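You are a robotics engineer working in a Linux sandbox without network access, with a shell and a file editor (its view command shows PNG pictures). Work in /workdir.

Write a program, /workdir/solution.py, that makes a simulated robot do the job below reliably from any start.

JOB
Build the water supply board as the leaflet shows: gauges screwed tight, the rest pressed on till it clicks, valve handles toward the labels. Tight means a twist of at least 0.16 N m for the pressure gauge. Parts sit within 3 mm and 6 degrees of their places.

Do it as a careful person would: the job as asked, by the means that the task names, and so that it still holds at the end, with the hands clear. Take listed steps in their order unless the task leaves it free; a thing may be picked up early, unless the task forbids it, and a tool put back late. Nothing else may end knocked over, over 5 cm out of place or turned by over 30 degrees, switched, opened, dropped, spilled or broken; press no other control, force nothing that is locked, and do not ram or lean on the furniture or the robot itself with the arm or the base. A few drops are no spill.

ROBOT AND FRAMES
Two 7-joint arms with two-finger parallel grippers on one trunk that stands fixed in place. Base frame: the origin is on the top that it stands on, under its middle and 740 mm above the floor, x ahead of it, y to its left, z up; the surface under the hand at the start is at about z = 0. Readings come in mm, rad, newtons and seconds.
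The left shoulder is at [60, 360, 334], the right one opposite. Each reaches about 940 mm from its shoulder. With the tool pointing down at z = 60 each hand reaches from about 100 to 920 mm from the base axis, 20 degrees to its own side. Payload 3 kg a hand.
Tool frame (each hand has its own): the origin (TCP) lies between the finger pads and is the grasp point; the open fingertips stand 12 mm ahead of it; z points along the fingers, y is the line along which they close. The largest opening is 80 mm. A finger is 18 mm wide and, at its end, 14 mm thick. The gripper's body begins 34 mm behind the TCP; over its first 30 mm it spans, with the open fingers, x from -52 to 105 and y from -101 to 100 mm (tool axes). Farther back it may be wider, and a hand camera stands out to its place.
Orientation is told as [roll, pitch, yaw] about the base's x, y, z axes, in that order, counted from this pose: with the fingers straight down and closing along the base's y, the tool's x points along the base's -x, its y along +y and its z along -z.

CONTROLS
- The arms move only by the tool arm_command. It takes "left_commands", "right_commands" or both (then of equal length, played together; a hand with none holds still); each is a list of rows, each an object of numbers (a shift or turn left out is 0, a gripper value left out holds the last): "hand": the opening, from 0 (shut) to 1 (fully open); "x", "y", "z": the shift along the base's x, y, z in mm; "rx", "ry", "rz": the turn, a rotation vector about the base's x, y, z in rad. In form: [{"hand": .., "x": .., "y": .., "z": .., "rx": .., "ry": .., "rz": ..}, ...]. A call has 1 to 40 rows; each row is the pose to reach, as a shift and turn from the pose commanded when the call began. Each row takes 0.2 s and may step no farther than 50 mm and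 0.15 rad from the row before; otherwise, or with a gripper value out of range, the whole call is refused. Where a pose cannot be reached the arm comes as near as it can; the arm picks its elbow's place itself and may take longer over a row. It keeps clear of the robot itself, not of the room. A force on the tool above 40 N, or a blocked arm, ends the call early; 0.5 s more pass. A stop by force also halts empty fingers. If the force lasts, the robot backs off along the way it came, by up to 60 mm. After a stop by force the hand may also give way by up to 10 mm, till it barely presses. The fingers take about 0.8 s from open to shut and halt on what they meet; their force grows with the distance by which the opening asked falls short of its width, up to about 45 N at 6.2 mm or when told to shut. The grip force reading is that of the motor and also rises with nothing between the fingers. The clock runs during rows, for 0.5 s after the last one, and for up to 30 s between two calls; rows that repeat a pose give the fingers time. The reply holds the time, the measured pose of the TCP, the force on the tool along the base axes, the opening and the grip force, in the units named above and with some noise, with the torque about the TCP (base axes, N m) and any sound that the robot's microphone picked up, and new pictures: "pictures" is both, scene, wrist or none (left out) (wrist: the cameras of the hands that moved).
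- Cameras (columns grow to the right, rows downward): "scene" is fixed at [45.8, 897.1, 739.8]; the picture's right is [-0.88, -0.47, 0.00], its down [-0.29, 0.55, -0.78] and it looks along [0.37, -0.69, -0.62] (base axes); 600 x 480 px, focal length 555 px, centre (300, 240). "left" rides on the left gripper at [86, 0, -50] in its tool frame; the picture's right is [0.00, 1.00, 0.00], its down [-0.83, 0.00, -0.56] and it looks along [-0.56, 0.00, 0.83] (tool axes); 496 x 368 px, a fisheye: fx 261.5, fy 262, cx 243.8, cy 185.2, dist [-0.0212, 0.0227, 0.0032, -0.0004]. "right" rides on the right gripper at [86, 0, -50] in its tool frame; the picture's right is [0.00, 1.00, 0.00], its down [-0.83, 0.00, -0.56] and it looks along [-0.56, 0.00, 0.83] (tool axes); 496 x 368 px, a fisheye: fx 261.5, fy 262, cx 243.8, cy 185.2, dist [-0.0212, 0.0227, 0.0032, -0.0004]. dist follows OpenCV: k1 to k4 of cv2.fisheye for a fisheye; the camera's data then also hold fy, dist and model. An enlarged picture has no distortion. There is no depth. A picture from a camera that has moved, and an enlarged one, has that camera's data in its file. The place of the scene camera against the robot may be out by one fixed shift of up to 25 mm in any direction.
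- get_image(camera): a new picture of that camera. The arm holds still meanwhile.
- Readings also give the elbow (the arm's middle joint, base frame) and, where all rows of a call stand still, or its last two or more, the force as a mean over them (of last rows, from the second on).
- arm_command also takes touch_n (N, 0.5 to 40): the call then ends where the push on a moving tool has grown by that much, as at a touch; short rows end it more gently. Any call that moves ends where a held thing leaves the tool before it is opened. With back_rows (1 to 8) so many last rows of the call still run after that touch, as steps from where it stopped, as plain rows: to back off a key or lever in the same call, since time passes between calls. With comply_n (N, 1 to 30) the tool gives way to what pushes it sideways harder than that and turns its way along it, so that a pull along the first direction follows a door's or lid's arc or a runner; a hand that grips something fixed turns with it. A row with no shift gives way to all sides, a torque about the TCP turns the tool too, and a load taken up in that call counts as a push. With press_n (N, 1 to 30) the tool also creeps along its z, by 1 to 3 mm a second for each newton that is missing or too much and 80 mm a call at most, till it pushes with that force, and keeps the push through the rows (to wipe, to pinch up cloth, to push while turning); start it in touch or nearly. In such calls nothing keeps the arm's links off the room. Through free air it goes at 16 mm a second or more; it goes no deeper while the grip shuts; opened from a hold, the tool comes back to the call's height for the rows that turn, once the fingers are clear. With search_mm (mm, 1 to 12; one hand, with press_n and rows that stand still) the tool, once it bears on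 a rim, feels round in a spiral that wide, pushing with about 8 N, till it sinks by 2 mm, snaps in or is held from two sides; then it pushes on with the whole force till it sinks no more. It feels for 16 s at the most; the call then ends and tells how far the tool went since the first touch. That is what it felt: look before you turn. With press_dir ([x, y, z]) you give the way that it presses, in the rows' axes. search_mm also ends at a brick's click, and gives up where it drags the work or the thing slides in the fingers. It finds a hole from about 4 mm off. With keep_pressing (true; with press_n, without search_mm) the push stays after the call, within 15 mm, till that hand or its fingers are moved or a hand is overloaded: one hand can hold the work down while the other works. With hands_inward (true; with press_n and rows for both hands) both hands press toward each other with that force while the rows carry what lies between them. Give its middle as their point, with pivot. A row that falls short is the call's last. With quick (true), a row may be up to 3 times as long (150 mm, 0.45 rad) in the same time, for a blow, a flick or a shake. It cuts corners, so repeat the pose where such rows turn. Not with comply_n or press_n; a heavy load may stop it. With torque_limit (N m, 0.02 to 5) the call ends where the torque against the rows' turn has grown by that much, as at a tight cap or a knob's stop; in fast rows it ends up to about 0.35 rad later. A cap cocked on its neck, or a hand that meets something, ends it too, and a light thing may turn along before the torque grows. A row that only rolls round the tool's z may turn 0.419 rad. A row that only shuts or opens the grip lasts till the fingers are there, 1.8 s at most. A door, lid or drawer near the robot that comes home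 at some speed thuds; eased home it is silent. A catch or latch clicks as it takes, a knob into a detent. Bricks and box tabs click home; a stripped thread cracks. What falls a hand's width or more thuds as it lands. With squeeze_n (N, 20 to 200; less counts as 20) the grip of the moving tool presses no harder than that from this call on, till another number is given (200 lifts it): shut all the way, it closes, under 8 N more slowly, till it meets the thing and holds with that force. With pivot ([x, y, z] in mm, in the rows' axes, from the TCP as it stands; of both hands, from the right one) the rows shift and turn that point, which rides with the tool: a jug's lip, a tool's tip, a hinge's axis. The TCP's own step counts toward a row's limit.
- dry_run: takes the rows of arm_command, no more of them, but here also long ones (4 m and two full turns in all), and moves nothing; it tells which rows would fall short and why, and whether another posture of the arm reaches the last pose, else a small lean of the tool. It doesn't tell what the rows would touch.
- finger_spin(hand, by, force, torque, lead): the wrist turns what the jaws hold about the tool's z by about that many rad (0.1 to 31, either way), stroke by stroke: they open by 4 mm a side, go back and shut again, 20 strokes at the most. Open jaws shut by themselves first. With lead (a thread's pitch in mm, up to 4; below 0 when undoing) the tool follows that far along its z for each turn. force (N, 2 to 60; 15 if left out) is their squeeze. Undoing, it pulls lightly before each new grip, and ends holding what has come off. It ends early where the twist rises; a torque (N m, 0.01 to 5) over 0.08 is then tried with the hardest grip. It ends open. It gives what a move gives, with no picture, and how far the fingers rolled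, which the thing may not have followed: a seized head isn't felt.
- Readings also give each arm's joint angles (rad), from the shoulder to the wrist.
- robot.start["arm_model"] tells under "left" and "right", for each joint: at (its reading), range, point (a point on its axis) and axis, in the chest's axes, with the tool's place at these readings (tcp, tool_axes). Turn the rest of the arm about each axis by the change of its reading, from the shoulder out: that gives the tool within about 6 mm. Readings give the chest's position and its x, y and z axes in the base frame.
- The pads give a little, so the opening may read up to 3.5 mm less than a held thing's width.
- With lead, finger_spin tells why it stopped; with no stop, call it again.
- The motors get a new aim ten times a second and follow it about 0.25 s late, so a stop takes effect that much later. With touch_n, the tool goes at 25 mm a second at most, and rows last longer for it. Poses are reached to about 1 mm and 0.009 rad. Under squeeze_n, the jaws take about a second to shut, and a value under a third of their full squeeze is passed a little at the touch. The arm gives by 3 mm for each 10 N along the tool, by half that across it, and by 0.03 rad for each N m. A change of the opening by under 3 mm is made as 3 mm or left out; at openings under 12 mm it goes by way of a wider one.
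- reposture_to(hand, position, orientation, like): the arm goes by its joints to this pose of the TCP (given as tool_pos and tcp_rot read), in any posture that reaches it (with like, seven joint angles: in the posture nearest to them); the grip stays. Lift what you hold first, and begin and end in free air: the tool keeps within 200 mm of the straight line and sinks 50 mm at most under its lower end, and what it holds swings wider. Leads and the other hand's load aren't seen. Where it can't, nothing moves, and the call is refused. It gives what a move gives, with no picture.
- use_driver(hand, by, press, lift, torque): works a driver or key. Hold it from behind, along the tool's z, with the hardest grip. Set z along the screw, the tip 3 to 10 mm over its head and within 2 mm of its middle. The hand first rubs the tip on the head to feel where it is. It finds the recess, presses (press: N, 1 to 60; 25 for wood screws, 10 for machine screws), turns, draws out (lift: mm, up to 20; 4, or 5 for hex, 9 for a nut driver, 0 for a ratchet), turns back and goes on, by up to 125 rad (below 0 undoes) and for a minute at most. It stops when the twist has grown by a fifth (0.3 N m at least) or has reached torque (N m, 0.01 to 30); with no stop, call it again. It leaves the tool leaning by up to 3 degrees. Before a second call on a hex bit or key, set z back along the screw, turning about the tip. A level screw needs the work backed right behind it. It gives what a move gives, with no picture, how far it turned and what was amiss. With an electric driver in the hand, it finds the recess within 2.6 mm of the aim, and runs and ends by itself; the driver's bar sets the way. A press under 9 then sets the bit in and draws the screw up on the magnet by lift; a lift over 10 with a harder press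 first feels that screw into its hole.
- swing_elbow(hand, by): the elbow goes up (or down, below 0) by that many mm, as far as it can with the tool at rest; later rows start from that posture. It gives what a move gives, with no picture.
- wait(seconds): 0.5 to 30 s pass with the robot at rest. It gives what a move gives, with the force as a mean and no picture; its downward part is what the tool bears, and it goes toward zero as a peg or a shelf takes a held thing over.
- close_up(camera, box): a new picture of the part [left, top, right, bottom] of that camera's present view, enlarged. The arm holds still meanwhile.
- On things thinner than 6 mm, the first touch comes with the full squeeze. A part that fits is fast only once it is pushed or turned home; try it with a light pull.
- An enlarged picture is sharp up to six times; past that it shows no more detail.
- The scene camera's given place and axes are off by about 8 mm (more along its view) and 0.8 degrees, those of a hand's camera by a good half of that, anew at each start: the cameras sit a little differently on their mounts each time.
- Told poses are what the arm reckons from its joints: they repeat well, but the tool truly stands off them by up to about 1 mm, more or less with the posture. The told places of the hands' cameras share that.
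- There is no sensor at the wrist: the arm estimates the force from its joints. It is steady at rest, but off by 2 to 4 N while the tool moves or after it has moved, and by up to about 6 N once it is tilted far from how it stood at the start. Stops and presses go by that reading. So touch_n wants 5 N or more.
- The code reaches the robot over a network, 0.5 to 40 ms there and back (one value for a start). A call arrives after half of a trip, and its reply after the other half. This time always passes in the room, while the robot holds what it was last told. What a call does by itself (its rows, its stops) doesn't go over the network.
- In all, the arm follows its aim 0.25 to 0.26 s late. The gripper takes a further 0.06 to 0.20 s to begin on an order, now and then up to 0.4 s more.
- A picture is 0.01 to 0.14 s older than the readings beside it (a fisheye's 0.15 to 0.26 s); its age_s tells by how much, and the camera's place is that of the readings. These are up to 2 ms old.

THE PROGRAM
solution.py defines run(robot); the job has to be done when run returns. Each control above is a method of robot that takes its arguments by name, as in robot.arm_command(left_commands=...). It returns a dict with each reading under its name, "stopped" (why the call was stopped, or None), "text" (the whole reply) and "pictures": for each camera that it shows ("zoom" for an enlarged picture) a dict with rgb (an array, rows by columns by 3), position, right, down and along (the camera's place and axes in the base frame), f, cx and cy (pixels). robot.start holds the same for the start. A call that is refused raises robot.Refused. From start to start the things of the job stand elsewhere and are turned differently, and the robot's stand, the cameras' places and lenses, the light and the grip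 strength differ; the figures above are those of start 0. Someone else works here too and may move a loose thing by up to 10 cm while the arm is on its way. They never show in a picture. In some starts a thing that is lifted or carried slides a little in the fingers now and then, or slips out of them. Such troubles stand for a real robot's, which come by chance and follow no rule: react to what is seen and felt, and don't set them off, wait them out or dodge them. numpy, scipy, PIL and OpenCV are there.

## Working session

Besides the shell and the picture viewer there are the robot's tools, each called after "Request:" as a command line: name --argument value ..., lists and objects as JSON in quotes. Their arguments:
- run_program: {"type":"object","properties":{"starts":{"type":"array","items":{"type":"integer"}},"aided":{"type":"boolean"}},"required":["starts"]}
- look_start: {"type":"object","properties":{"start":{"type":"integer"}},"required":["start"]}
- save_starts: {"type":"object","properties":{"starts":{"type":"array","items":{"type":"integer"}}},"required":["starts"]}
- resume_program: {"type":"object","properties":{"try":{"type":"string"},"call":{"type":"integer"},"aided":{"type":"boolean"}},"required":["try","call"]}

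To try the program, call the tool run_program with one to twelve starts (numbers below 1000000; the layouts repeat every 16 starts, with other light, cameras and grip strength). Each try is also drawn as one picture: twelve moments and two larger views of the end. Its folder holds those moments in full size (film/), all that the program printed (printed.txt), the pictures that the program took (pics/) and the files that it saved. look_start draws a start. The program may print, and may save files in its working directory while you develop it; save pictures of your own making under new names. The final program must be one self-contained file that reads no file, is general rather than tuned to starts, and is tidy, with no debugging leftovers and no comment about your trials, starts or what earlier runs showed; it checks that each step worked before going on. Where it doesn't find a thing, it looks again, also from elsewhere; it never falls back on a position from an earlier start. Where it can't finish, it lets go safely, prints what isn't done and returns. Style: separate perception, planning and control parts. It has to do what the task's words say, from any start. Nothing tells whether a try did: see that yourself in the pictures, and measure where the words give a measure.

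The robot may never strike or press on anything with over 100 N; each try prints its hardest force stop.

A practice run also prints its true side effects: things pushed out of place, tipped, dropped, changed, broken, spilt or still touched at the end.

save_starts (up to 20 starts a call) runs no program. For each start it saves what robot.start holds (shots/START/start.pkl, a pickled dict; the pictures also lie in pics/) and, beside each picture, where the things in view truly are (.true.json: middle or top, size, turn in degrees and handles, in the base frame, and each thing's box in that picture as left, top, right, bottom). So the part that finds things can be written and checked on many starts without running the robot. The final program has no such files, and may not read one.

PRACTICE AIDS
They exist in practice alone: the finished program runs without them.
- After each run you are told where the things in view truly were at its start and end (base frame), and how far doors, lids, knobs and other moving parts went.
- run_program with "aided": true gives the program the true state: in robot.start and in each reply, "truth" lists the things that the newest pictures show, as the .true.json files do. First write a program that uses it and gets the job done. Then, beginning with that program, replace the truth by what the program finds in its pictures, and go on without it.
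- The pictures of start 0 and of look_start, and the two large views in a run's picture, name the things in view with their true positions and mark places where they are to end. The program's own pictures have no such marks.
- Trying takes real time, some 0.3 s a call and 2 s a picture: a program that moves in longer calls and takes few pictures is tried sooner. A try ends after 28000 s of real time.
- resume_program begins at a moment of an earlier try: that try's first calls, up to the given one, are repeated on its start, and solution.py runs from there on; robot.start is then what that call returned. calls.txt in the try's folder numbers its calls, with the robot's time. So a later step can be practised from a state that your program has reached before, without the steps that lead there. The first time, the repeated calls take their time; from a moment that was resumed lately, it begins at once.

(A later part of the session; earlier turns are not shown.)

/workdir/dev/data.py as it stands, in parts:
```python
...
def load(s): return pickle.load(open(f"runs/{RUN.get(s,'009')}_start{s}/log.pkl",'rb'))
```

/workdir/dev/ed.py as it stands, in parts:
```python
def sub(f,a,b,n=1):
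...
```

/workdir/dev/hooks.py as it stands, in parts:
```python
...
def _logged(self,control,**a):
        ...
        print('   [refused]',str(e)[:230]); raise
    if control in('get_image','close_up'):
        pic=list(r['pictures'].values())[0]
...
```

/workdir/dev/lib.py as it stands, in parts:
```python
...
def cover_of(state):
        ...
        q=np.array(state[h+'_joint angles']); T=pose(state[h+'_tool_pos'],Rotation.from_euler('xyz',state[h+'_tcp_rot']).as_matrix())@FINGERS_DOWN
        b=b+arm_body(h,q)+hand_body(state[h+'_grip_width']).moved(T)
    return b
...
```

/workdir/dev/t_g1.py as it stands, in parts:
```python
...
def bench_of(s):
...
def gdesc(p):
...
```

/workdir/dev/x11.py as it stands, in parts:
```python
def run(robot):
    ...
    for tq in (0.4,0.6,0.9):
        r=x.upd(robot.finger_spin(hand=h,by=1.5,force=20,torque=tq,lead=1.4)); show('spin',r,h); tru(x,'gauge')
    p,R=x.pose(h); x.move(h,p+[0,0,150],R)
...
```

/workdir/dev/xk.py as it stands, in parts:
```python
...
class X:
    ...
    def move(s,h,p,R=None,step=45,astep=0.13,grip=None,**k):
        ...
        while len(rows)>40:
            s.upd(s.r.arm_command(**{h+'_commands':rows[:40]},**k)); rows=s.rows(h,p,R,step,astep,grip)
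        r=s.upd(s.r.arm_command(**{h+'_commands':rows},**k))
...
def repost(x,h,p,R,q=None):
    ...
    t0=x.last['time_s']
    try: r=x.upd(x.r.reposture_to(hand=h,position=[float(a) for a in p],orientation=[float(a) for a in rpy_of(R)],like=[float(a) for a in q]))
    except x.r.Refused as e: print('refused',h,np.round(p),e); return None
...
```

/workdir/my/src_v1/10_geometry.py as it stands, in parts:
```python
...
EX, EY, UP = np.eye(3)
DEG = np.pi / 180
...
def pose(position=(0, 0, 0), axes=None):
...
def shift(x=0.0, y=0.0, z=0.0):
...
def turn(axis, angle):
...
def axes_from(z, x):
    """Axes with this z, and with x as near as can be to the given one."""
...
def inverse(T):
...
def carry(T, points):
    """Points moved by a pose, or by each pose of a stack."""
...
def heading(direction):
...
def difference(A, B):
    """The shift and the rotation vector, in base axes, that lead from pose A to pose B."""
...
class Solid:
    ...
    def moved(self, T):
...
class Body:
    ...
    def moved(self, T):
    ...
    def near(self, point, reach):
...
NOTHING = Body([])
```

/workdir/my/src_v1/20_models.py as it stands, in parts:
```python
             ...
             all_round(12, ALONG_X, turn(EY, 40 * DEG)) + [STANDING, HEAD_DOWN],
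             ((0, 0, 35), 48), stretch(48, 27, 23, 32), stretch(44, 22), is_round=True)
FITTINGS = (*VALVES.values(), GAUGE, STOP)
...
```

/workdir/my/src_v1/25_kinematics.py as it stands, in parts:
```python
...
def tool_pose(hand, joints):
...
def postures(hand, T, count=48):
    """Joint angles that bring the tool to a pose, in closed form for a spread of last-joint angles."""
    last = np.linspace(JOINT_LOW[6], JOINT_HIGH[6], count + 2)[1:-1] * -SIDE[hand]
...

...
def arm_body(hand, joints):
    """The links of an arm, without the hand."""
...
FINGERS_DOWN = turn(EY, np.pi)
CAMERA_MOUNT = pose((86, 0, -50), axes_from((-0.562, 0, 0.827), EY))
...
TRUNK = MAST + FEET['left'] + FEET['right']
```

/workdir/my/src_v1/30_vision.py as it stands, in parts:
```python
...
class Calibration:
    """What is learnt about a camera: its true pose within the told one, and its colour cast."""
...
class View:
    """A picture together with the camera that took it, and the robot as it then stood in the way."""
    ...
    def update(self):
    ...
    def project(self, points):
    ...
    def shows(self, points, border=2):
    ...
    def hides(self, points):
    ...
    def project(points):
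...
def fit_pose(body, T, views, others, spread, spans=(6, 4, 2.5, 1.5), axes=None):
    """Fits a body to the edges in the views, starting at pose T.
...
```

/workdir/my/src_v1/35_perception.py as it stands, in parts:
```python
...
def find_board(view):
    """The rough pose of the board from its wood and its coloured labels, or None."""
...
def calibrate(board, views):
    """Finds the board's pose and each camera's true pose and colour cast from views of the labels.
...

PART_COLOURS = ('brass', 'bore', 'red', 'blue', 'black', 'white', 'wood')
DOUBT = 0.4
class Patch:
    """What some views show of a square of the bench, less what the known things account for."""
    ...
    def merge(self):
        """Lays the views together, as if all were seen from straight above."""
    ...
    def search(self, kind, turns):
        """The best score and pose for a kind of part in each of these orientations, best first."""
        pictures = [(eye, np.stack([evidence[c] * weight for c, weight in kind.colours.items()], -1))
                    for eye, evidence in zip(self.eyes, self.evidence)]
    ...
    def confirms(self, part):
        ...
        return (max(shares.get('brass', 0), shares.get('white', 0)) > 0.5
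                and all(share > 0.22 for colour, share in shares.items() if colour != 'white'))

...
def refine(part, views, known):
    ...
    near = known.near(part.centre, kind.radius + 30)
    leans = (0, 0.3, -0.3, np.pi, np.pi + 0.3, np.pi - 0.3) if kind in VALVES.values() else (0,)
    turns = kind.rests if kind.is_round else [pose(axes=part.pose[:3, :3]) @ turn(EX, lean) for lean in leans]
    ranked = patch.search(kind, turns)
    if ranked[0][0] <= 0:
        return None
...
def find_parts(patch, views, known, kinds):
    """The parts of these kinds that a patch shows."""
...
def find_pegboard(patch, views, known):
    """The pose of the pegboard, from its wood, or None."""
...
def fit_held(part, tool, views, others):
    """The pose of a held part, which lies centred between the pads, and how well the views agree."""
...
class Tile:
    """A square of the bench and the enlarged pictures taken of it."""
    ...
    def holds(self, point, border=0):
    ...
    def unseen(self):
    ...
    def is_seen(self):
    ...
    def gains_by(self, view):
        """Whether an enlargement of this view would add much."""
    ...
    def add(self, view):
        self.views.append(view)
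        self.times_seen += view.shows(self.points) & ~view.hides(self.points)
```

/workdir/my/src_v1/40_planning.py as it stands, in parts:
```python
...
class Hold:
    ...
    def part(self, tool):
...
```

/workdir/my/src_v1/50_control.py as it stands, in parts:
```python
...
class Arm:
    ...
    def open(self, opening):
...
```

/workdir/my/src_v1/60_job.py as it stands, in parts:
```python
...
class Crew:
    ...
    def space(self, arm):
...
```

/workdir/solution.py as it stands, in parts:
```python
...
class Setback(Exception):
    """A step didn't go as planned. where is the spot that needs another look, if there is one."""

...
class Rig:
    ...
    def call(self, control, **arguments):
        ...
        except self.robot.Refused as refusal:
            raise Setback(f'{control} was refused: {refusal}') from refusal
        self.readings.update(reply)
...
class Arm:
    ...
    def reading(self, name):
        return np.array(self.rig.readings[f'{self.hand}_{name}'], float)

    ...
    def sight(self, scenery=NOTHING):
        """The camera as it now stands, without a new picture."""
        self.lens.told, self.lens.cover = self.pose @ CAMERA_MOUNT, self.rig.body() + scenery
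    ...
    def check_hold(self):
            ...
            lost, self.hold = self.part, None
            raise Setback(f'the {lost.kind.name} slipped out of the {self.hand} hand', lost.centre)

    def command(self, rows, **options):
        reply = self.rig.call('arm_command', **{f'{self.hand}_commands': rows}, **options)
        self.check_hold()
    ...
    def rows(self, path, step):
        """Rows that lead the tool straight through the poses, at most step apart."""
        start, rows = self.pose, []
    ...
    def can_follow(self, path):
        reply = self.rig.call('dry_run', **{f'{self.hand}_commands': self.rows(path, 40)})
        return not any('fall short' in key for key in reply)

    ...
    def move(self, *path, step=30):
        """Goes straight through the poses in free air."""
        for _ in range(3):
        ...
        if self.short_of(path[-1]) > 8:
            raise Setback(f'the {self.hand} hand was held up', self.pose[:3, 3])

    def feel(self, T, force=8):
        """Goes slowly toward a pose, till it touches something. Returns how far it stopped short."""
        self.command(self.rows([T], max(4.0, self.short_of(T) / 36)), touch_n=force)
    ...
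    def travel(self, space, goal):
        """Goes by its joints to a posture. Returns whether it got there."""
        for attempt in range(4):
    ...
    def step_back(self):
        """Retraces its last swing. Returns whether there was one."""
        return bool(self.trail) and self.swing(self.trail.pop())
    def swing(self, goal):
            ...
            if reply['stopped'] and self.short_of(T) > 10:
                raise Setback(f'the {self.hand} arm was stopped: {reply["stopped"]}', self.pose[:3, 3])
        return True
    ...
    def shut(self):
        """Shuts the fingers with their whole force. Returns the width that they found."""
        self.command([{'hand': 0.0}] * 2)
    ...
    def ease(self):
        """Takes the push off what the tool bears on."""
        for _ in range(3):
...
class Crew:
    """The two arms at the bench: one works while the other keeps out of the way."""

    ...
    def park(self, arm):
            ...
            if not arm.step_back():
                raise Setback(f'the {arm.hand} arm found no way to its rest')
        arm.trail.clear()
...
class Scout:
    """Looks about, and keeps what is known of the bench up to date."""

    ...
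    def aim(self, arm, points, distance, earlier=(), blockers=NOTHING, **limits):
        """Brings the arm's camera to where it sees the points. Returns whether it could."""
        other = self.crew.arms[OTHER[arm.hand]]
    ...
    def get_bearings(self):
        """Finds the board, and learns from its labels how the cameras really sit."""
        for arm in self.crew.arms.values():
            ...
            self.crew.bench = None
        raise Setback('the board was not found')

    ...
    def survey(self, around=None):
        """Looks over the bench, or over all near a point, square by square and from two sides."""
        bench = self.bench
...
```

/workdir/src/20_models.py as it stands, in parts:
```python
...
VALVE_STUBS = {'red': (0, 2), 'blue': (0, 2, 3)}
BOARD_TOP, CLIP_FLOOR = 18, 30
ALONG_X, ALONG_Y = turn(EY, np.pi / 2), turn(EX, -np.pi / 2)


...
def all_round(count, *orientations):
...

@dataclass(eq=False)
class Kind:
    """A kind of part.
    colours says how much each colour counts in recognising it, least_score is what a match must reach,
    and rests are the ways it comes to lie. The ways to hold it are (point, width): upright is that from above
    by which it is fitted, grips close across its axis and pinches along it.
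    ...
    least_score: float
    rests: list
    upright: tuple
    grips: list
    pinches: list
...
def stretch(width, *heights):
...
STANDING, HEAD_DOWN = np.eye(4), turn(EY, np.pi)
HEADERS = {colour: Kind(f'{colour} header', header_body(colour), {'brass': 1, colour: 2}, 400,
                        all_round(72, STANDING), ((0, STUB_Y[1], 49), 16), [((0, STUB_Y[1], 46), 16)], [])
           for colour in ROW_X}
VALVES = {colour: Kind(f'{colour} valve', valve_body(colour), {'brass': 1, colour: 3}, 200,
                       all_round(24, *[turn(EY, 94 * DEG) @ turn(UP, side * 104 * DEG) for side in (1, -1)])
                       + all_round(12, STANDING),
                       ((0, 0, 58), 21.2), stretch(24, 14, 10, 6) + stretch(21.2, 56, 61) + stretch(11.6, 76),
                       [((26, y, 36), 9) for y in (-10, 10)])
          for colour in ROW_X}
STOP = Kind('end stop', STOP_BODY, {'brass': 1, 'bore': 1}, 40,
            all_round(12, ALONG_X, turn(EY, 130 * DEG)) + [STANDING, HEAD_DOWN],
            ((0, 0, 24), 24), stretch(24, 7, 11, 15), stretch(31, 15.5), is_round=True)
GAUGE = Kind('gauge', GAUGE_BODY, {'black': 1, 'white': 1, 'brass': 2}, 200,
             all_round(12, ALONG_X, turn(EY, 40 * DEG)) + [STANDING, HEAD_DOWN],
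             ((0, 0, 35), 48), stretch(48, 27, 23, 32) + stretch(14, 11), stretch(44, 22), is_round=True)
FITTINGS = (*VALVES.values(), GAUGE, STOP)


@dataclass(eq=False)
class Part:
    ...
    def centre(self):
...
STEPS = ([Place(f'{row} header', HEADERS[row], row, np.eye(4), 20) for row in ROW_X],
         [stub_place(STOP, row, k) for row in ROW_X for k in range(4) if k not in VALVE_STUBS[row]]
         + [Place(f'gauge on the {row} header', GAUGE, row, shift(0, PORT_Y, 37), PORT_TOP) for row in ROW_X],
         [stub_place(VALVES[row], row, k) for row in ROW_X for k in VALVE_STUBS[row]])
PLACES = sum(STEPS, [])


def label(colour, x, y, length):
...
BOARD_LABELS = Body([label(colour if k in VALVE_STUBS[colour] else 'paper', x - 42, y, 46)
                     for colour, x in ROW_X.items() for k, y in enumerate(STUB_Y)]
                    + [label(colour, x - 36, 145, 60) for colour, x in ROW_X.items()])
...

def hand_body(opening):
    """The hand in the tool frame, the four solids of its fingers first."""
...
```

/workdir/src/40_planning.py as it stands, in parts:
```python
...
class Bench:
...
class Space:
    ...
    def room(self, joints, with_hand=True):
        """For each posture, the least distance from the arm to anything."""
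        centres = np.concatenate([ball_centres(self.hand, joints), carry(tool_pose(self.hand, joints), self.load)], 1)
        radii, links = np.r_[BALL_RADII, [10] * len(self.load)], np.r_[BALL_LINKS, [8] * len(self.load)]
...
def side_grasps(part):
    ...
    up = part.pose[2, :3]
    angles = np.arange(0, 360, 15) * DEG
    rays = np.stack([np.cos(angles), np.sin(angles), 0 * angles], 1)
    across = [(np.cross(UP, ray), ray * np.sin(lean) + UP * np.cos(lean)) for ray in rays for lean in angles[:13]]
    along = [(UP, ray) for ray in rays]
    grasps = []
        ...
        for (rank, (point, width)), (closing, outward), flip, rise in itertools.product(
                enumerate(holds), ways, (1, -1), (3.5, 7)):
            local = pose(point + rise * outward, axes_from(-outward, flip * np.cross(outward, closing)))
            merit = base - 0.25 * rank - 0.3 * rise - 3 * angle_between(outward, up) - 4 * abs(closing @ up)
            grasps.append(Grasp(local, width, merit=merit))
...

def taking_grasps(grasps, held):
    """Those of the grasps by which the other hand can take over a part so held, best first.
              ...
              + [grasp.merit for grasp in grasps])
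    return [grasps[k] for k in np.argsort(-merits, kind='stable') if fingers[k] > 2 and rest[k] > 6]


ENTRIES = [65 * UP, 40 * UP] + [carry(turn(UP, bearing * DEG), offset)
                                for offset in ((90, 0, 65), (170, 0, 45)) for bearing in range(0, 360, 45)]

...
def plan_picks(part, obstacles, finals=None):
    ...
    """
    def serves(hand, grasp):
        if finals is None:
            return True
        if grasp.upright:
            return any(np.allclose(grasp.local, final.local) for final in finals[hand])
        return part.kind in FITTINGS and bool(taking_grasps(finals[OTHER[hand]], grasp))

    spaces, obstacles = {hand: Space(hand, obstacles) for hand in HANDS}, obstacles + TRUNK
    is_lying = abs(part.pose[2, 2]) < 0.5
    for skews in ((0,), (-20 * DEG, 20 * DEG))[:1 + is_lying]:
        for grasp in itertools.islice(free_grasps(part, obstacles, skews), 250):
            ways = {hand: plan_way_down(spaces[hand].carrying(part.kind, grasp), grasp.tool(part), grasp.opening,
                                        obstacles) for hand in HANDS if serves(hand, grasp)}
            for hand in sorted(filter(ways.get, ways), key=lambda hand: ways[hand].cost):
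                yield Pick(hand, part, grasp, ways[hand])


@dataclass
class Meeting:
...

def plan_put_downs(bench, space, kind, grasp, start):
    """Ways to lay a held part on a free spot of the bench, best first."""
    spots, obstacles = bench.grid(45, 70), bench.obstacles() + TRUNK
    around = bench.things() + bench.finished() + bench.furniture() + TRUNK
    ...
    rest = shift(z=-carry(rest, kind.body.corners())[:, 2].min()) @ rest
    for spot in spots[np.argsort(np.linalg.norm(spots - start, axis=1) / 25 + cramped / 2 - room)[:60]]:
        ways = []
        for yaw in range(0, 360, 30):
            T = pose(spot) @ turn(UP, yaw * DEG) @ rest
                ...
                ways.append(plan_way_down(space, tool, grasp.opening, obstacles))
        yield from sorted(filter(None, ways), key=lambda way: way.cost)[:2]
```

```bash
cd /workdir; export OMP_NUM_THREADS=1 OPENBLAS_NUM_THREADS=1; sleep 100; cat my/ga.txt my/gb.txt | awk '/^start/{n=$2; if(n>8)print} /! no pick|NO MEET/{k=$0; if(!(k in s)&&n>8){s[k]=1; print}} / 0\/ 0/{print}' | cut -c1-140; cat > dev/t_g2.py <<'E'
import sys; argv=sys.argv; __name__='x'
exec(open('/workdir/dev/t_g1.py').read())
from collections import Counter
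def why(space,T,opening,obs):
    for k,P in enumerate((T,above(T))):
        o=postures(space.hand,P,144)
        if not len(o): return f'ik{k}'
        if space.room(o,False).max()<MARGIN: return f'room{k}'
    if not space.reach([above(T),T],HOME,False): return 'cost'
    return 'ok' if plan_way_down(space,T,opening,obs) else 'entry'
def diag(s,xy,skews=((0,),(-20,20),(-35,35))):
    bench=bench_of(s); part=min(bench.loose,key=lambda p:np.linalg.norm(p.centre[:2]-xy)); obs=bench.obstacles([part])
    U=upright_grasps(part.kind); print(s,part.kind.name,xy,'axis',part.pose[:3,2].round(2),'near',sorted(int(np.linalg.norm(p.centre-part.centre)) for p in bench.loose)[1:3])
    for sk in skews:
        G=list(free_grasps(part,obs+TRUNK,np.array(sk)*DEG)); S=[g for g in G[:200] if g.upright or taking_grasps(U,g)]
        print('   ',sk,'free',len(G),'serve',len(S),end=' ')
        for h in HANDS:
            sp=Space(h,obs); print(h[0],dict(Counter(why(sp.carrying(part.kind,g),g.tool(part),g.opening,obs+TRUNK) for g in (S or G)[:25])),end=' ')
        print(flush=True)
        if S: break
if len(argv)>1:
    for a in argv[1:]: s,x,y=map(int,a.split(',')); diag(s,(x,y))
E
python dev/t_g2.py 0,523,184 0,604,272 2,228,-474 2,454,5 2,456,67 4,517,311 4,206,370 8,517,216 8,614,363 1,178,29 1,472,-101 3,259,286 5,655,360 7,466,187
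```

```text
0 end stop (523, 184) axis [ 0.31  0.95 -0.  ] near [121, 187]
    (0,) free 0 serve 0 l {} r {} 
    (-20, 20) free 0 serve 0 l {} r {} 
    (-35, 35) free 0 serve 0 l {} r {} 
0 gauge (604, 272) axis [-0.  0.  1.] near [97, 121]
    (0,) free 130 serve 0 l {'ok': 25} r {'ik0': 25} 
    (-20, 20) free 274 serve 0 l {'ok': 25} r {'ik0': 25} 
    (-35, 35) free 274 serve 0 l {'ok': 25} r {'ik0': 25} 
2 red header (228, -474) axis [ 0. -0.  1.] near [127, 530]
    (0,) free 462 serve 4 l {'ik0': 4} r {'entry': 4} 
2 end stop (454, 5) axis [-0.32 -0.94 -0.13] near [61, 145]
    (0,) free 0 serve 0 l {} r {} 
    (-20, 20) free 0 serve 0 l {} r {} 
    (-35, 35) free 0 serve 0 l {} r {} 
2 end stop (456, 67) axis [-0.42 -0.9  -0.08] near [61, 122]
    (0,) free 0 serve 0 l {} r {} 
    (-20, 20) free 0 serve 0 l {} r {} 
    (-35, 35) free 0 serve 0 l {} r {} 
4 gauge (517, 311) axis [ 1.    0.01 -0.  ] near [127, 132]
    (0,) free 408 serve 0 l {'ok': 25} r {'ik0': 19, 'ok': 6} 
    (-20, 20) free 704 serve 0 l {'ok': 25} r {'ik0': 23, 'ok': 2} 
    (-35, 35) free 588 serve 0 l {'ok': 25} r {'ik0': 23, 'ok': 2} 
4 blue valve (206, 370) axis [ 0.48 -0.88 -0.07] near [135, 166]
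    (0,) free 24 serve 2 l {'room0': 2} r {'room0': 2} 
8 end stop (517, 216) axis [-0.34 -0.94 -0.  ] near [116, 175]
    (0,) free 0 serve 0 l {} r {} 
    (-20, 20) free 0 serve 0 l {} r {} 
    (-35, 35) free 0 serve 0 l {} r {} 
8 end stop (614, 363) axis [-0.98  0.2   0.  ] near [175, 220]
    (0,) free 16 serve 0 l {'ok': 10, 'room0': 6} r {'ik0': 16} 
    (-20, 20) free 38 serve 0 l {'ok': 21, 'room0': 4} r {'ik0': 25} 
    (-35, 35) free 64 serve 0 l {'ok': 25} r {'ik0': 25} 
1 gauge (178, 29) axis [-1.  -0.1  0. ] near [104, 220]
    (0,) free 226 serve 0 l {'ok': 22, 'room0': 3} r {'ok': 22, 'room0': 3} 
    (-20, 20) free 432 serve 0 l {'ok': 21, 'room0': 4} r {'ok': 21, 'room0': 4} 
    (-35, 35) free 360 serve 0 l {'ok': 25} r {'cost': 6, 'ok': 19} 
1 blue valve (472, -101) axis [-0.95 -0.24  0.21] near [150, 298]
    (0,) free 19 serve 0 l {'ok': 19} r {'ok': 19} 
    (-20, 20) free 6 serve 0 l {'ok': 6} r {'ok': 6} 
    (-35, 35) free 0 serve 0 l {} r {} 
3 end stop (259, 286) axis [ 0.94  0.35 -0.  ] near [46, 57]
    (0,) free 0 serve 0 l {} r {} 
    (-20, 20) free 0 serve 0 l {} r {} 
    (-35, 35) free 68 serve 0 l {'ok': 23, 'room0': 2} r {'ok': 23, 'room0': 2} 
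5 end stop (655, 360) axis [ 0.06  0.99 -0.12] near [213, 252]
    (0,) free 2 serve 0 l {'ok': 2} r {'ik0': 2} 
    (-20, 20) free 0 serve 0 l {} r {} 
    (-35, 35) free 0 serve 0 l {} r {} 
7 end stop (466, 187) axis [-0.69  0.72 -0.03] near [67, 88]
    (0,) free 0 serve 0 l {} r {} 
    (-20, 20) free 0 serve 0 l {} r {} 
    (-35, 35) free 0 serve 0 l {} r {} 
```

```bash
cd /workdir; export OMP_NUM_THREADS=1 OPENBLAS_NUM_THREADS=1; cat > my/t.py <<'E'
import sys; sys.argv=sys.argv[:1]
exec(open('/workdir/dev/t_g2.py').read())
bench=bench_of(2); bench.fitted[PLACES[0]]=Part(PLACES[0].kind,bench.seat(PLACES[0])); place=PLACES[1]
def detail(sp,T):
    o=postures(sp.hand,T); 
    if not len(o): return 'noik'
    r=sp.room(o); k=np.argmax(np.minimum(r,30)-strain(o)); bare=copy.copy(sp); bare.load=np.zeros((0,3))
    return f"room {r[k]:.0f} noload {bare.room(o)[k]:.0f} nohand {sp.room(o,False)[k]:.0f} strain {strain(o)[k]:.1f} d {joint_distance(o[k],HOME):.1f} {o[k].round(2)}"
for g in upright_grasps(place.kind):
    sp=Space('right',bench.obstacles()).carrying(place.kind,g); T=bench.seat(place)@g.local
    print(why(sp,T,g.opening,bench.obstacles()+TRUNK))
    for d in ((0,0,0),(0,0,45),(0,0,110),(90,0,110),(64,64,110)): print(d,detail(sp,pose(d)@T))
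bench=bench_of(2); part=bench.loose[0]; print(part.pose[:3,1])
for g in upright_grasps(part.kind):
    sp=Space('right',bench.obstacles([part])).carrying(part.kind,g); T=part.pose@g.local
    for d in ((0,0,0),(0,0,45),(0,0,110),(90,0,110),(64,-64,110)): print(d,detail(sp,pose(d)@T))
import json,glob
for s in range(16):
    for f in glob.glob(f'shots/{s}/pics/*scene.true.json'):
        d=json.load(open(f)); d=d if isinstance(d,list) else d.get('things',d)
        print(s,[(t['centre'],t.get('size'),t.get('turn')) for t in d if t['name']=='leaflet'][:1],pickle.load(open(f'my/board{s}.pkl','rb'))[:2,3].round() if glob.glob(f'my/board{s}.pkl') else '')
E
python my/t.py;  cat my/a.txt my/b.txt | grep -v "extra" | cut -c1-170 | sed -n '11,18p;29,40p'
```

```text
entry
(0, 0, 0) room -36 noload 5 nohand 50 strain 2.6 d 2.8 [ 1.66  0.29 -0.99  2.7  -2.39 -0.36 -0.03]
(0, 0, 45) room 9 noload 50 nohand 50 strain 4.0 d 3.4 [ 2.13  0.25 -1.43  2.68 -2.59 -0.49  0.21]
(0, 0, 110) room -12 noload -12 nohand -12 strain 7.2 d 2.9 [ 1.82 -1.52 -1.25  3.03 -1.25  1.56 -1.43]
(90, 0, 110) room 39 noload 48 nohand 48 strain 1.9 d 2.2 [ 1.52 -0.74 -1.03  2.89 -0.84  0.89 -1.9 ]
(64, 64, 110) room 47 noload 50 nohand 50 strain 1.4 d 1.5 [ 0.95 -0.37 -0.12  2.88 -0.07  0.63 -2.25]
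entry
(0, 0, 0) room -36 noload 5 nohand 50 strain 2.5 d 2.0 [ 0.11  0.28  0.95  2.7   2.44 -0.36 -1.43]
(0, 0, 45) room 9 noload 50 nohand 50 strain 3.8 d 2.3 [-0.38  0.23  1.4   2.67  2.63 -0.48 -1.66]
(0, 0, 110) room -6 noload -6 nohand -6 strain 10.1 d 2.1 [-0.15 -1.72  1.31  3.02  1.33  1.75 -0.03]
(90, 0, 110) room 39 noload 50 nohand 50 strain 1.8 d 1.1 [-0.17 -0.7   0.98  2.9   0.79  0.86  0.09]
(64, 64, 110) room 47 noload 50 nohand 50 strain 1.4 d 1.1 [ 0.74 -0.37  0.13  2.88  0.08  0.63  0.79]
[-0.99 -0.14  0.  ]
(0, 0, 0) room -66 noload -25 nohand 50 strain 2.2 d 2.0 [-0.84  0.23  0.55  2.84  2.32 -0.16 -1.19]
(0, 0, 45) room -21 noload 20 nohand 50 strain 3.1 d 3.0 [-1.75  0.21  1.41  2.83  2.48 -0.35 -1.43]
(0, 0, 110) room 38 noload 38 nohand 39 strain 6.8 d 2.8 [-1.54 -0.24  0.85  2.78 -2.8  -0.55 -2.71]
(90, 0, 110) room 33 noload 33 nohand 33 strain 6.2 d 1.4 [-0.88 -0.51  0.65  3.03  0.55  0.61  0.67]
(64, -64, 110) room 33 noload 33 nohand 33 strain 2.9 d 1.9 [-1.3  -0.55  0.88  2.99  0.72  0.66  0.32]
(0, 0, 0) room -66 noload -25 nohand 50 strain 2.2 d 1.8 [-0.26  0.22 -0.58  2.85 -2.27 -0.16 -0.26]
(0, 0, 45) room -21 noload 20 nohand 50 strain 3.1 d 2.2 [ 0.6   0.2  -1.37  2.82 -2.53 -0.34  0.09]
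(0, 0, 110) room 38 noload 38 nohand 40 strain 6.9 d 2.6 [-1.53 -0.23  0.84  2.78 -2.81 -0.55  0.44]
(90, 0, 110) room 31 noload 31 nohand 31 strain 3.4 d 2.3 [ 0.74 -1.62 -1.45  2.92 -1.46  1.64 -1.19]
(64, -64, 110) room 31 noload 31 nohand 31 strain 2.6 d 2.8 [-1.71 -1.18  1.37  2.91  1.28  1.24 -3.18]
0 [([639.0, -4.0, 193.0], [420.0, 193.0, 265.0], None)] [330.  -5.]
1 [([635.0, -93.0, 193.0], [420.0, 193.0, 265.0], None)] [ 330. -104.]
2 [([589.0, -155.0, 193.0], [420.0, 193.0, 265.0], None)] [ 280. -155.]
3 [([639.0, -105.0, 193.0], [420.0, 193.0, 265.0], None)] [ 330. -105.]
4 [([637.0, -92.0, 193.0], [420.0, 193.0, 265.0], None)] [ 329. -105.]
5 [([644.0, 103.0, 193.0], [420.0, 193.0, 265.0], None)] [330.  95.]
6 [([639.0, -105.0, 193.0], [420.0, 193.0, 265.0], None)] [ 330. -105.]
7 [([639.0, -5.0, 193.0], [420.0, 193.0, 265.0], None)] [330.  -5.]
8 [([639.0, 45.0, 193.0], [420.0, 193.0, 265.0], None)] [330.  45.]
9 [([639.0, -105.0, 193.0], [420.0, 193.0, 265.0], None)] 
10 [([591.0, -166.0, 193.0], [420.0, 193.0, 265.0], None)] 
11 [([639.0, -5.0, 193.0], [420.0, 193.0, 265.0], None)] 
12 [([639.0, 95.0, 193.0], [420.0, 193.0, 265.0], None)] 
14 [([639.0, -105.0, 193.0], [420.0, 193.0, 265.0], None)] 
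15 [([639.0, -55.0, 193.0], [420.0, 193.0, 265.0], None)] 
8 100.2 s 12 peg [367. 378.   5.]
   rh2/0(47) bh1/0(53) gg2/0(52) es2/0(69) bv1/0(66) rv0/1(73) es1/0(69) bv1/0(80) bv1/1(75) es1/0(66) gg1/0(60) rv1/0(61)
10 114.3 s 12 peg [315. 190.   4.]
   rh1/0(65) bh1/0(70) gg1/0(53) rv2/0(59) es2/9(62) bv1/4(71) es1/0(89) bv1/1(74) es1/0(78) rv1/0(73) bv1/0(63) gg1/0(58)
12 87.0 s 12 peg [364. 439.   5.]
   rh1/0(63) bh2/0(53) bv1/0(66) gg2/0(51) rv4/7(66) es2/0(84) rv2/0(72) bv1/0(79) bv3/0(76) gg2/0(71) es2/5(61) es2/2(72)
1 85.4 s 12 peg [365. 241.   5.]
   rh2/0(58) bh1/0(58) bv1/2(61) gg1/1(39) gg1/0(44) bv3/0(57) rv1/2(64) bv0/0(62) es1/0(64) rv0/0(76) es1/0(66) es1/0(53)
14 108.9 s 12 peg [365. 240.   5.]
   rh1/0(64) bh1/0(78) es2/12(72) rv2/4(74) es1/0(88) bv2/0(65) rv1/0(84) bv1/1(81) bv0/1(67) es0/0(72) gg1/0(54) gg2/0(59)
15 80.5 s 12 peg [364. 289.   5.]
   rh1/0(63) bh1/0(59) gg1/0(52) rv1/1(51) rv1/0(66) bv0/0(81) es1/6(58) bv2/0(57) es1/0(72) es2/0(75) bv3/0(71) gg1/0(50)
```

```bash
cd /workdir; python - <<'E'
exec(open('dev/ed.py').read())
sub('20_models.py',"stretch(48, 27, 23, 32) + stretch(14, 11), stretch(44, 22)","stretch(48, 27, 23, 32), stretch(44, 22)")
sub('40_planning.py',"""    angles = np.arange(0, 360, 15) * DEG
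    rays = np.stack([np.cos(angles), np.sin(angles), 0 * angles], 1)
    across = [(np.cross(UP, ray), ray * np.sin(lean) + UP * np.cos(lean)) for ray in rays for lean in angles[:13]]
""","""    angles = np.arange(0, 360, 7.5) * DEG
    rays = np.stack([np.cos(angles), np.sin(angles), 0 * angles], 1)
    across = [(np.cross(UP, ray), ray * np.sin(lean) + UP * np.cos(lean))
              for ray in rays[::2] for lean in angles[:25:2]]
""")
sub('40_planning.py',"(1, -1), (3.5, 7)):","(1, -1), (3.5, 7, 10)):")
sub('40_planning.py',"- 0.3 * rise - 3","- 0.035 * rise ** 2 - 3")
sub('40_planning.py',"""ENTRIES = [65 * UP, 40 * UP] + [carry(turn(UP, bearing * DEG), offset)
                                for offset in ((90, 0, 65), (170, 0, 45)) for bearing in range(0, 360, 45)]""",
"""ENTRIES = [65 * UP, 40 * UP] + [carry(turn(UP, bearing * DEG), offset) for offset in ((90, 0, 65), (170, 0, 45))
                                for bearing in range(0, 360, 45)] + [15 * UP]""")
sub('40_planning.py',"""    def serves(hand, grasp):
        if finals is None:
            return True
        if grasp.upright:
            return any(np.allclose(grasp.local, final.local) for final in finals[hand])
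        return part.kind in FITTINGS and bool(taking_grasps(finals[OTHER[hand]], grasp))

    spaces, obstacles = {hand: Space(hand, obstacles) for hand in HANDS}, obstacles + TRUNK
    is_lying = abs(part.pose[2, 2]) < 0.5
    for skews in ((0,), (-20 * DEG, 20 * DEG))[:1 + is_lying]:
        for grasp in itertools.islice(free_grasps(part, obstacles, skews), 250):
            ways = {hand: plan_way_down(spaces[hand].carrying(part.kind, grasp), grasp.tool(part), grasp.opening,
                                        obstacles) for hand in HANDS if serves(hand, grasp)}
""","""    def serves(hand, grasp):
        if finals is None:
            return True
        if grasp.upright:
            return any(np.allclose(grasp.local, final.local) for final in finals[hand])
        alike = (hand, *grasp.local[2].round(1), np.linalg.norm(grasp.local[:2, 3]).round(1))
        if alike not in passable:
            passable[alike] = part.kind in FITTINGS and bool(taking_grasps(finals[OTHER[hand]], grasp))
        return passable[alike]

    spaces, obstacles, passable = {hand: Space(hand, obstacles) for hand in HANDS}, obstacles + TRUNK, {}
    is_lying = part.kind in FITTINGS and abs(part.pose[2, 2]) < 0.5
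    for skews in ([0], [-18 * DEG, 18 * DEG], [-35 * DEG, 35 * DEG])[:3 if is_lying else 1]:
        useful = (grasp for grasp in free_grasps(part, obstacles, skews) if any(serves(h, grasp) for h in HANDS))
        for grasp in itertools.islice(useful, 150):
            ways = {hand: plan_way_down(spaces[hand].carrying(part.kind, grasp), grasp.tool(part), grasp.opening,
                                        obstacles) for hand in HANDS if serves(hand, grasp)}
""")
# variants of resting poses
sub('20_models.py',"""    and rests are the ways it comes to lie. The ways""","""    rests are the ways it comes to lie and leans the turns that may come on top. The ways""")
sub('20_models.py',"""    rests: list
""","""    rests: list
    leans: list
""")
sub('20_models.py',"""{'brass': 1, colour: 2}, 400,
                        all_round(72, STANDING), ((0,""","""{'brass': 1, 'copper': 1, colour: 2}, 400,
                        all_round(72, STANDING), [turn(EY, roll * DEG) for roll in (0, 45, -45, 97, -97)],
                        ((0,""")
sub('20_models.py',"""                       + all_round(12, STANDING),
""","""                       + all_round(12, STANDING),
                       [turn(EX, end + lean) for end in (0, np.pi) for lean in (0, 0.3, -0.3)],
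""")
sub('20_models.py',"130 * DEG)) + [STANDING, HEAD_DOWN],\n","130 * DEG)) + [STANDING, HEAD_DOWN], [],\n")
sub('20_models.py',"40 * DEG)) + [STANDING, HEAD_DOWN],\n","40 * DEG)) + [STANDING, HEAD_DOWN], [],\n")
sub('20_models.py',"FITTINGS = (*VALVES.values(), GAUGE, STOP)\n","FITTINGS = (*VALVES.values(), GAUGE, STOP)\nKINDS_OF_PART = (*HEADERS.values(), *FITTINGS)\n")
sub('35_perception.py',"""    leans = (0, 0.3, -0.3, np.pi, np.pi + 0.3, np.pi - 0.3) if kind in VALVES.values() else (0,)
    turns = kind.rests if kind.is_round else [pose(axes=part.pose[:3, :3]) @ turn(EX, lean) for lean in leans]
    ranked = patch.search(kind, turns)
""","""    ranked = patch.search(kind, [pose(axes=part.pose[:3, :3]) @ lean for lean in kind.leans] or kind.rests)
""")
sub('35_perception.py',"PART_COLOURS = ('brass', 'bore', ","PART_COLOURS = ('brass', 'bore', 'copper', ")
sub('35_perception.py',"if colour != 'white'))","if colour not in ('white', 'copper')))")
E
cat > src/50_control.py <<'E'


# ======================================================================================================
# Control
# ======================================================================================================

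class Setback(Exception):
    """A step didn't go as planned. where is the spot that needs another look, if there is one."""

    def __init__(self, message, where=None):
        super().__init__(message)
        self.where = where


class Refusal(Setback):
    """The robot refused a call."""


class Rig:
    """The robot, its latest readings, and the number of clicks that it has heard."""

    def __init__(self, robot):
        self.robot, self.readings, self.clicks, self.arms = robot, dict(robot.start), 0, {}
        self.arms = {hand: Arm(self, hand) for hand in HANDS}

    def call(self, control, **arguments):
        try:
            reply = getattr(self.robot, control)(**arguments)
        except self.robot.Refused as refusal:
            raise Refusal(f'{control} was refused: {refusal}') from refusal
        self.readings.update(reply)
        self.clicks += any(sound in str(reply.get('heard')) for sound in ('snap', 'click'))
        for arm in self.arms.values():
            arm.check_hold()
        return reply

    def body(self):
        return sum((arm_body(arm.hand, arm.joints) + hand_body(arm.opening).moved(arm.pose)
                    for arm in self.arms.values()), TRUNK)


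class Arm:
    """One arm with its hand and camera, and the kind of part that it holds, by which grasp."""

    def __init__(self, rig, hand):
        self.rig, self.hand = rig, hand
        self.load, self.grasp = None, None
        self.trail, self.way = [], None
        self.calibration, self.chance = Calibration(), np.random.default_rng(0)
        self.lens = View(rig.call('get_image', camera=hand)['pictures'][hand], self.calibration)

    def reading(self, name):
        return np.array(self.rig.readings[f'{self.hand}_{name}'], float)

    @property
    def pose(self):
        axes = Rotation.from_euler('xyz', self.reading('tcp_rot')).as_matrix()
        return pose(self.reading('tool_pos'), axes) @ FINGERS_DOWN

    @property
    def joints(self):
        return self.reading('joint angles')

    @property
    def opening(self):
        return float(self.reading('grip_width'))

    @property
    def part(self):
        return Part(self.load, self.pose @ inverse(self.grasp.local))

    def picture(self, scenery=NOTHING):
        reply = self.rig.call('get_image', camera=self.hand)
        return View(reply['pictures'][self.hand], self.calibration, self.rig.body() + scenery)

    def sight(self, scenery=NOTHING):
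        """The camera as it now stands, without a new picture."""
        self.lens.told, self.lens.cover = self.pose @ CAMERA_MOUNT, self.rig.body() + scenery
        self.lens.update()
        return self.lens

    def close_up(self, centre, half, scenery=NOTHING):
        """A picture of all within half of a point, enlarged unless that fills the view."""
        middle = self.sight().project(centre).clip(20, self.lens.size - 20)
        radius = self.lens.focal[0] * np.arctan(half / np.linalg.norm(centre - self.lens.eye))
        if radius > 175:
            return self.picture(scenery)
        box = np.r_[(middle - radius).clip(0, None), np.minimum(middle + radius, self.lens.size)]
        reply = self.rig.call('close_up', camera=self.hand, box=[int(round(edge)) for edge in box])
        return View(reply['pictures']['zoom'], self.calibration, self.rig.body() + scenery)

    def check_hold(self):
        if self.load and self.opening < 3:
            lost, self.load = self.part, None
            raise Setback(f'the {lost.kind.name} slipped out of the {self.hand} hand', lost.centre)

    def command(self, rows, **options):
        return self.rig.call('arm_command', **{f'{self.hand}_commands': rows}, **options)

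    def rows(self, path, step):
        """Rows that lead the tool straight through the poses, at most step apart."""
        start, rows = self.pose, []
        for a, b in zip([start, *path], path):
            move, rotation = difference(a, b)
            count = int(max(np.linalg.norm(move) / step, np.linalg.norm(rotation) / 0.1)) + 1
            for share in np.arange(1, count + 1) / count:
                T = pose(share * move + a[:3, 3]) @ turn(rotation, share) @ pose(axes=a[:3, :3])
                values = np.concatenate(difference(start, T)).tolist()
                rows.append(dict(zip(('x', 'y', 'z', 'rx', 'ry', 'rz'), values)))
        return rows

    def can_follow(self, path):
        reply = self.rig.call('dry_run', **{f'{self.hand}_commands': self.rows(path, 30)})
        return not any('fall short' in key for key in reply)

    def short_of(self, T):
        return np.linalg.norm(T[:3, 3] - self.pose[:3, 3])

    def move(self, *path, step=20):
        """Goes straight through the poses in free air."""
        for _ in range(3):
            rows = self.rows(path, step)
            if self.command(rows + rows[-1:])['stopped']:
                break
            if self.short_of(path[-1]) < 1.5:
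                return
            path = path[-1:]
        if self.short_of(path[-1]) > 8:
            raise Setback(f'the {self.hand} hand was held up')

    def feel(self, T, force=8):
        """Goes slowly toward a pose, till it touches something. Returns how far it stopped short."""
        self.command(self.rows([T], max(2.5, self.short_of(T) / 36)), touch_n=force)
        return self.short_of(T)

    def leave(self):
        """Goes back up the way by which it came down."""
        if self.way:
            entry, over, _ = self.way.poses
            lifted = above(self.pose, max(0.0, over[2, 3] - self.pose[2, 3]))
            self.move(lifted, pose(entry[:3, 3], lifted[:3, :3]))
            self.way = None

    def travel(self, space, goal):
        """Goes by its joints to a posture. Returns whether it got there."""
        for attempt in range(4):
            route = space.route(self.joints, goal, self.chance, direct=attempt == 0)
            if route is None:
                return False
            for posture in route:
                self.trail.append(self.joints)
                if not self.swing(posture):
                    break
            else:
                return True
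        return False

    def step_back(self):
        """Retraces its last swing. Returns whether there was one."""
        return bool(self.trail) and self.swing(self.trail.pop())

    def swing(self, goal):
        start = self.joints
        count = int(np.abs(goal - start).max() / 0.8) + 1
        for posture in np.linspace(start, goal, count + 1)[1:]:
            T = tool_pose(self.hand, posture)
            angles = Rotation.from_matrix((T @ FINGERS_DOWN)[:3, :3]).as_euler('xyz')
            try:
                reply = self.rig.call('reposture_to', hand=self.hand, position=T[:3, 3].tolist(),
                                      orientation=angles.tolist(), like=posture.tolist())
            except Refusal:
                return False
            if reply['stopped'] and self.short_of(T) > 10:
                raise Setback(f'the {self.hand} arm was stopped: {reply["stopped"]}')
        return True

    def open(self, opening):
        self.load = None
        if abs(opening - self.opening) > 1.5:
            self.command([{'hand': min(opening / 80, 1.0)}])

    def shut(self):
        """Shuts the fingers with their whole force."""
        self.command([{'hand': 0.0}] * 2)

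    def take(self, kind, grasp, T):
        """Feels its way to a tool pose, and grips the part that should be there."""
        if self.feel(T) > 2.5:
            raise Setback(f'the {self.hand} hand touched something on its way to the {kind.name}', T[:3, 3])
        self.shut()
        if abs(self.opening - grasp.width) > 3.5:
            found = self.opening
            self.open(grasp.opening)
            raise Setback(f'the {self.hand} hand shut to {found:.0f} mm on the {kind.name}', T[:3, 3])
        self.load, self.grasp = kind, replace(grasp, skew=0.0, spare=12.0)

    def press(self, force, seconds, **options):
        """Presses straight down."""
        self.command([{'z': 0.0}] * int(seconds / 0.2), press_n=force, press_dir=[0, 0, -1], **options)

    def shove(self, depth):
        """Adds a short push to a press, for what takes more than a steady press may give."""
        self.command([{'z': -depth}, {'z': -depth}, {'z': 3.0}])

    def ease(self):
        """Takes the push off what the tool bears on."""
        for _ in range(3):
            push = self.reading('force')[2]
            if push < 6:
                return
            self.command([{'z': 0.3 * (push - 2)}])

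    def screw(self, torque):
        """Screws in what stands between the fingers. Returns whether its twist rose to the torque."""
        self.load = None
        for _ in range(4):
            reply = self.rig.call('finger_spin', hand=self.hand, by=12.0, force=20, torque=torque, lead=GAUGE_PITCH)
            if 'rose to the torque' in reply['text']:
                return True
        return False
E
cat > src/60_job.py <<'E'


# ======================================================================================================
# The job
# ======================================================================================================

class Crew:
    """The two arms at the bench: one works while the other keeps out of the way."""

    def __init__(self, robot):
        self.rig = Rig(robot)
        self.arms, self.bench = self.rig.arms, None

    def space(self, arm):
        other = self.arms[OTHER[arm.hand]]
        if self.bench is None:
            return Space(arm.hand, NOTHING, other.joints, floor=360)
        obstacles = self.bench.obstacles() + (other.part.body if other.load else NOTHING)
        space = Space(arm.hand, obstacles, other.joints, self.bench.lane())
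        return space.carrying(arm.load, arm.grasp) if arm.load else space

    def travel(self, arm, posture):
        return arm.travel(self.space(arm), posture)

    def park(self, arm):
        while joint_distance(arm.joints, PARKED) > 0.2 and not self.travel(arm, PARKED):
            if not arm.step_back():
                raise Setback(f'the {arm.hand} arm found no way to its rest')
        arm.trail.clear()

    def use(self, hand):
        self.park(self.arms[OTHER[hand]])
        return self.arms[hand]

    def can_start(self, arm, way):
        """Brings an arm to the start of a way. Returns whether it is there and can follow the way."""
        return self.travel(arm, way.posture) and arm.can_follow(way.poses[1:])

    def come_down(self, arm, ways):
        """Brings an arm over the end of the first way that it can follow. Returns that end, or None."""
        for way in itertools.islice(ways, 6):
            if self.can_start(arm, way):
                arm.way = way
                arm.move(way.poses[1])
                return way.poses[2]
        return None


class Scout:
    """Looks about, and keeps what is known of the bench up to date."""

    def __init__(self, crew):
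        self.crew, self.pitches = crew, itertools.cycle((210, 210, 170))

    @property
    def bench(self):
        return self.crew.bench

    def scenery(self):
        return self.bench.furniture() if self.bench else NOTHING

    def aim(self, arm, points, distance, earlier=(), blockers=NOTHING, **limits):
        """Brings the arm's camera to where it sees the points. Returns whether it could."""
        other = self.crew.arms[OTHER[arm.hand]]
        blockers += self.scenery() + TRUNK + arm_body(other.hand, other.joints)
        posture = plan_look(self.crew.space(arm), arm.joints, points, distance, blockers,
                            [view.eye for view in earlier], **limits)
        arm.open(80)
        return posture is not None and self.crew.travel(arm, posture)

    def get_bearings(self):
        """Finds the board, and learns from its labels how the cameras really sit."""
        for arm in self.crew.arms.values():
            arm.move(shift(z=max(0.0, 430 - arm.pose[2, 3])) @ arm.pose)
        for hand, (x, y) in itertools.product(HANDS, ((330, 0), (400, 200), (400, -200))):
            arm = self.crew.use(hand)
            if not self.aim(arm, np.array([(x, y, 0.0)]), 530, elevations=(72, 86)):
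                continue
            board = find_board(arm.picture())
            if board is None:
                continue
            self.crew.bench = Bench(board)
            views = [view for hand in HANDS for view in self.view_labels(self.crew.use(hand))]
            self.bench.board, scores = calibrate(board, views)
            if np.median(scores) > 0.6:
                return
            self.crew.bench = None
        raise Setback('the board was not found')

    def view_labels(self, arm):
        side, views = SIDE[arm.hand], []
        for y, distance, azimuth in ((0, 400, 180), (110, 210, 180), (-100, 210, 180), (-100, 210, 270),
                                     (0, 400, 270), (110, 210, 90), (0, 380, 90), (0, 210, 30)):
            centre = carry(self.bench.board, (-40, side * y, BOARD_TOP))
            if self.aim(arm, centre[None], distance, azimuths=[side * azimuth + k for k in (0, -20, 20)]):
                views.append(arm.close_up(centre, 0.62 * distance))
        return views

    def search(self, near=None):
        """Looks for the parts that are missing: near a point first, then all over the bench."""
        for around in ([] if near is None else [near]) + [None]:
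            if any(map(self.bench.missing, KINDS_OF_PART)):
                self.survey(around)

    def survey(self, around):
        """Looks over the bench, or over all near a point, square by square and from two sides."""
        bench, pitch = self.bench, next(self.pitches)
        tiles = [Tile(centre + BOARD_TOP * UP, pitch / 2, bench.furniture() + TRUNK)
                 for centre in bench.grid(pitch, pitch / 2) if around is None or np.abs(centre - around)[:2].max() < 250]
        for hand in HANDS:
            for tile in sorted(tiles, key=lambda tile: -SIDE[hand] * tile.centre[1]):
                for _ in range(3 if SIDE[hand] * tile.centre[1] > -60 else 0):
                    if tile.is_seen() or not self.aim(self.crew.use(hand), tile.unseen(), 2 * pitch, tile.views,
                                                      elevations=(62, 78)):
                        break
                    arm = self.crew.arms[hand]
                    sight = arm.sight(self.scenery())
                    for other in tiles:
                        if other is tile or other.gains_by(sight):
                            other.add(arm.close_up(other.centre, other.half + 60, self.scenery()))
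        self.interpret([tile for tile in tiles if tile.views], around is None)

    def interpret(self, tiles, is_whole):
        """Brings the list of loose parts up to date from the tiles of a survey."""
        if not tiles:
            return
        bench = self.bench
        bench.loose = [part for part in bench.loose
                       if not (part.kind in FITTINGS and any(tile.holds(part.centre) for tile in tiles))]
        views = [view for tile in tiles for view in tile.views]
        centres = np.array([tile.centre for tile in tiles])
        middle = (centres.min(0) + centres.max(0)) / 2
        overview = Patch(middle, np.abs(centres - middle).max() + 200, 5, views, bench.things()).merge()
        if is_whole:
            found = find_pegboard(overview, views, BOARD_BASE.moved(bench.board) + bench.furniture())
            bench.pegboard = NOTHING if found is None else PEGBOARD.moved(found)
        bench.loose += find_parts(overview, views, bench.things(), filter(bench.missing, HEADERS.values()))
        for tile in tiles:
            bench.loose += tile.parts(views, bench.things(), FITTINGS)

    def examine(self, part, hand):
        """Looks at a loose part and its neighbours from close by. Returns the part as it is now known."""
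        bench, kind = self.bench, part.kind
        tile = Tile(part.centre, kind.radius + 45, NOTHING)
        standing = sum((other.body for other in bench.fitted.values()), NOTHING)
        for hand, distance in itertools.product((hand, OTHER[hand]), (210, 210, 310)):
            if len(tile.views) < 2:
                arm = self.crew.use(hand)
                if self.aim(arm, carry(part.pose, kind.samples), distance + kind.radius, tile.views, standing):
                    tile.add(arm.close_up(tile.centre, tile.half + 45, self.scenery()))
        if not tile.views:
            return part
        kinds = FITTINGS if kind in FITTINGS else [kind]
        bench.loose = [other for other in bench.loose if not (other.kind in kinds and tile.holds(other.centre))]
        found = tile.parts(tile.views, bench.things(), kinds)
        bench.loose += found
        alike = [other for other in found if other.kind is kind]
        if not alike:
            raise Setback(f'the {kind.name} is no longer where it was', part.centre)
        return min(alike, key=lambda other: np.linalg.norm(other.centre - part.centre))

    def recheck(self, arm, part):
        """Takes a last look at a loose part from just over it."""
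        view = arm.close_up(part.centre, part.kind.radius + 15, self.scenery())
        T, score = fit_pose(part.kind.body, part.pose, [view], self.bench.things([part]).near(part.centre, 200),
                            (3, 3, 0.3, 0.001, 0.001, 0.1), (4, 3, 2, 1.2))
        if score < 0.25:
            raise Setback(f'the {part.kind.name} has moved', part.centre)
        part.pose = T

    def check_grip(self, arm, *helpers):
        """Sees how the part really lies in a hand. Returns that hand's view of it."""
        part = arm.part
        views = [each.close_up(part.centre, part.kind.radius + 25) for each in (arm, *helpers)]
        T, score = fit_held(part, arm.pose, views, self.bench.things().near(part.centre, 100))
        if score > 0.25:
            arm.grasp = replace(arm.grasp, local=inverse(T) @ arm.pose)
        return views[0], score > 0.25

    def sight_seat(self, arm, place):
        """The pose that the held part is to get, as the hand's camera sees it from just over the place."""
        view, is_sure = self.check_grip(arm)
        if not is_sure:
            raise Setback(f'the {place.kind.name} sits badly in the {arm.hand} hand')
        bench = self.bench
        header = bench.fitted.get(HEADER_PLACES[place.row])
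        if header:
            marks, others = header.body.near(bench.seat(place)[:3, 3], 15), bench.things([header])
        else:
            marks, others = BOARD_LABELS.moved(bench.board), BOARD_BASE.moved(bench.board)
        error, score = fit_pose(marks, np.eye(4), [view], others + arm.part.body,
                                (1.5, 1.5, 0.01, 1e-4, 1e-4, 0.003), (3, 2, 1.2))
        seat = (error if score > 0.25 else np.eye(4)) @ bench.seat(place)
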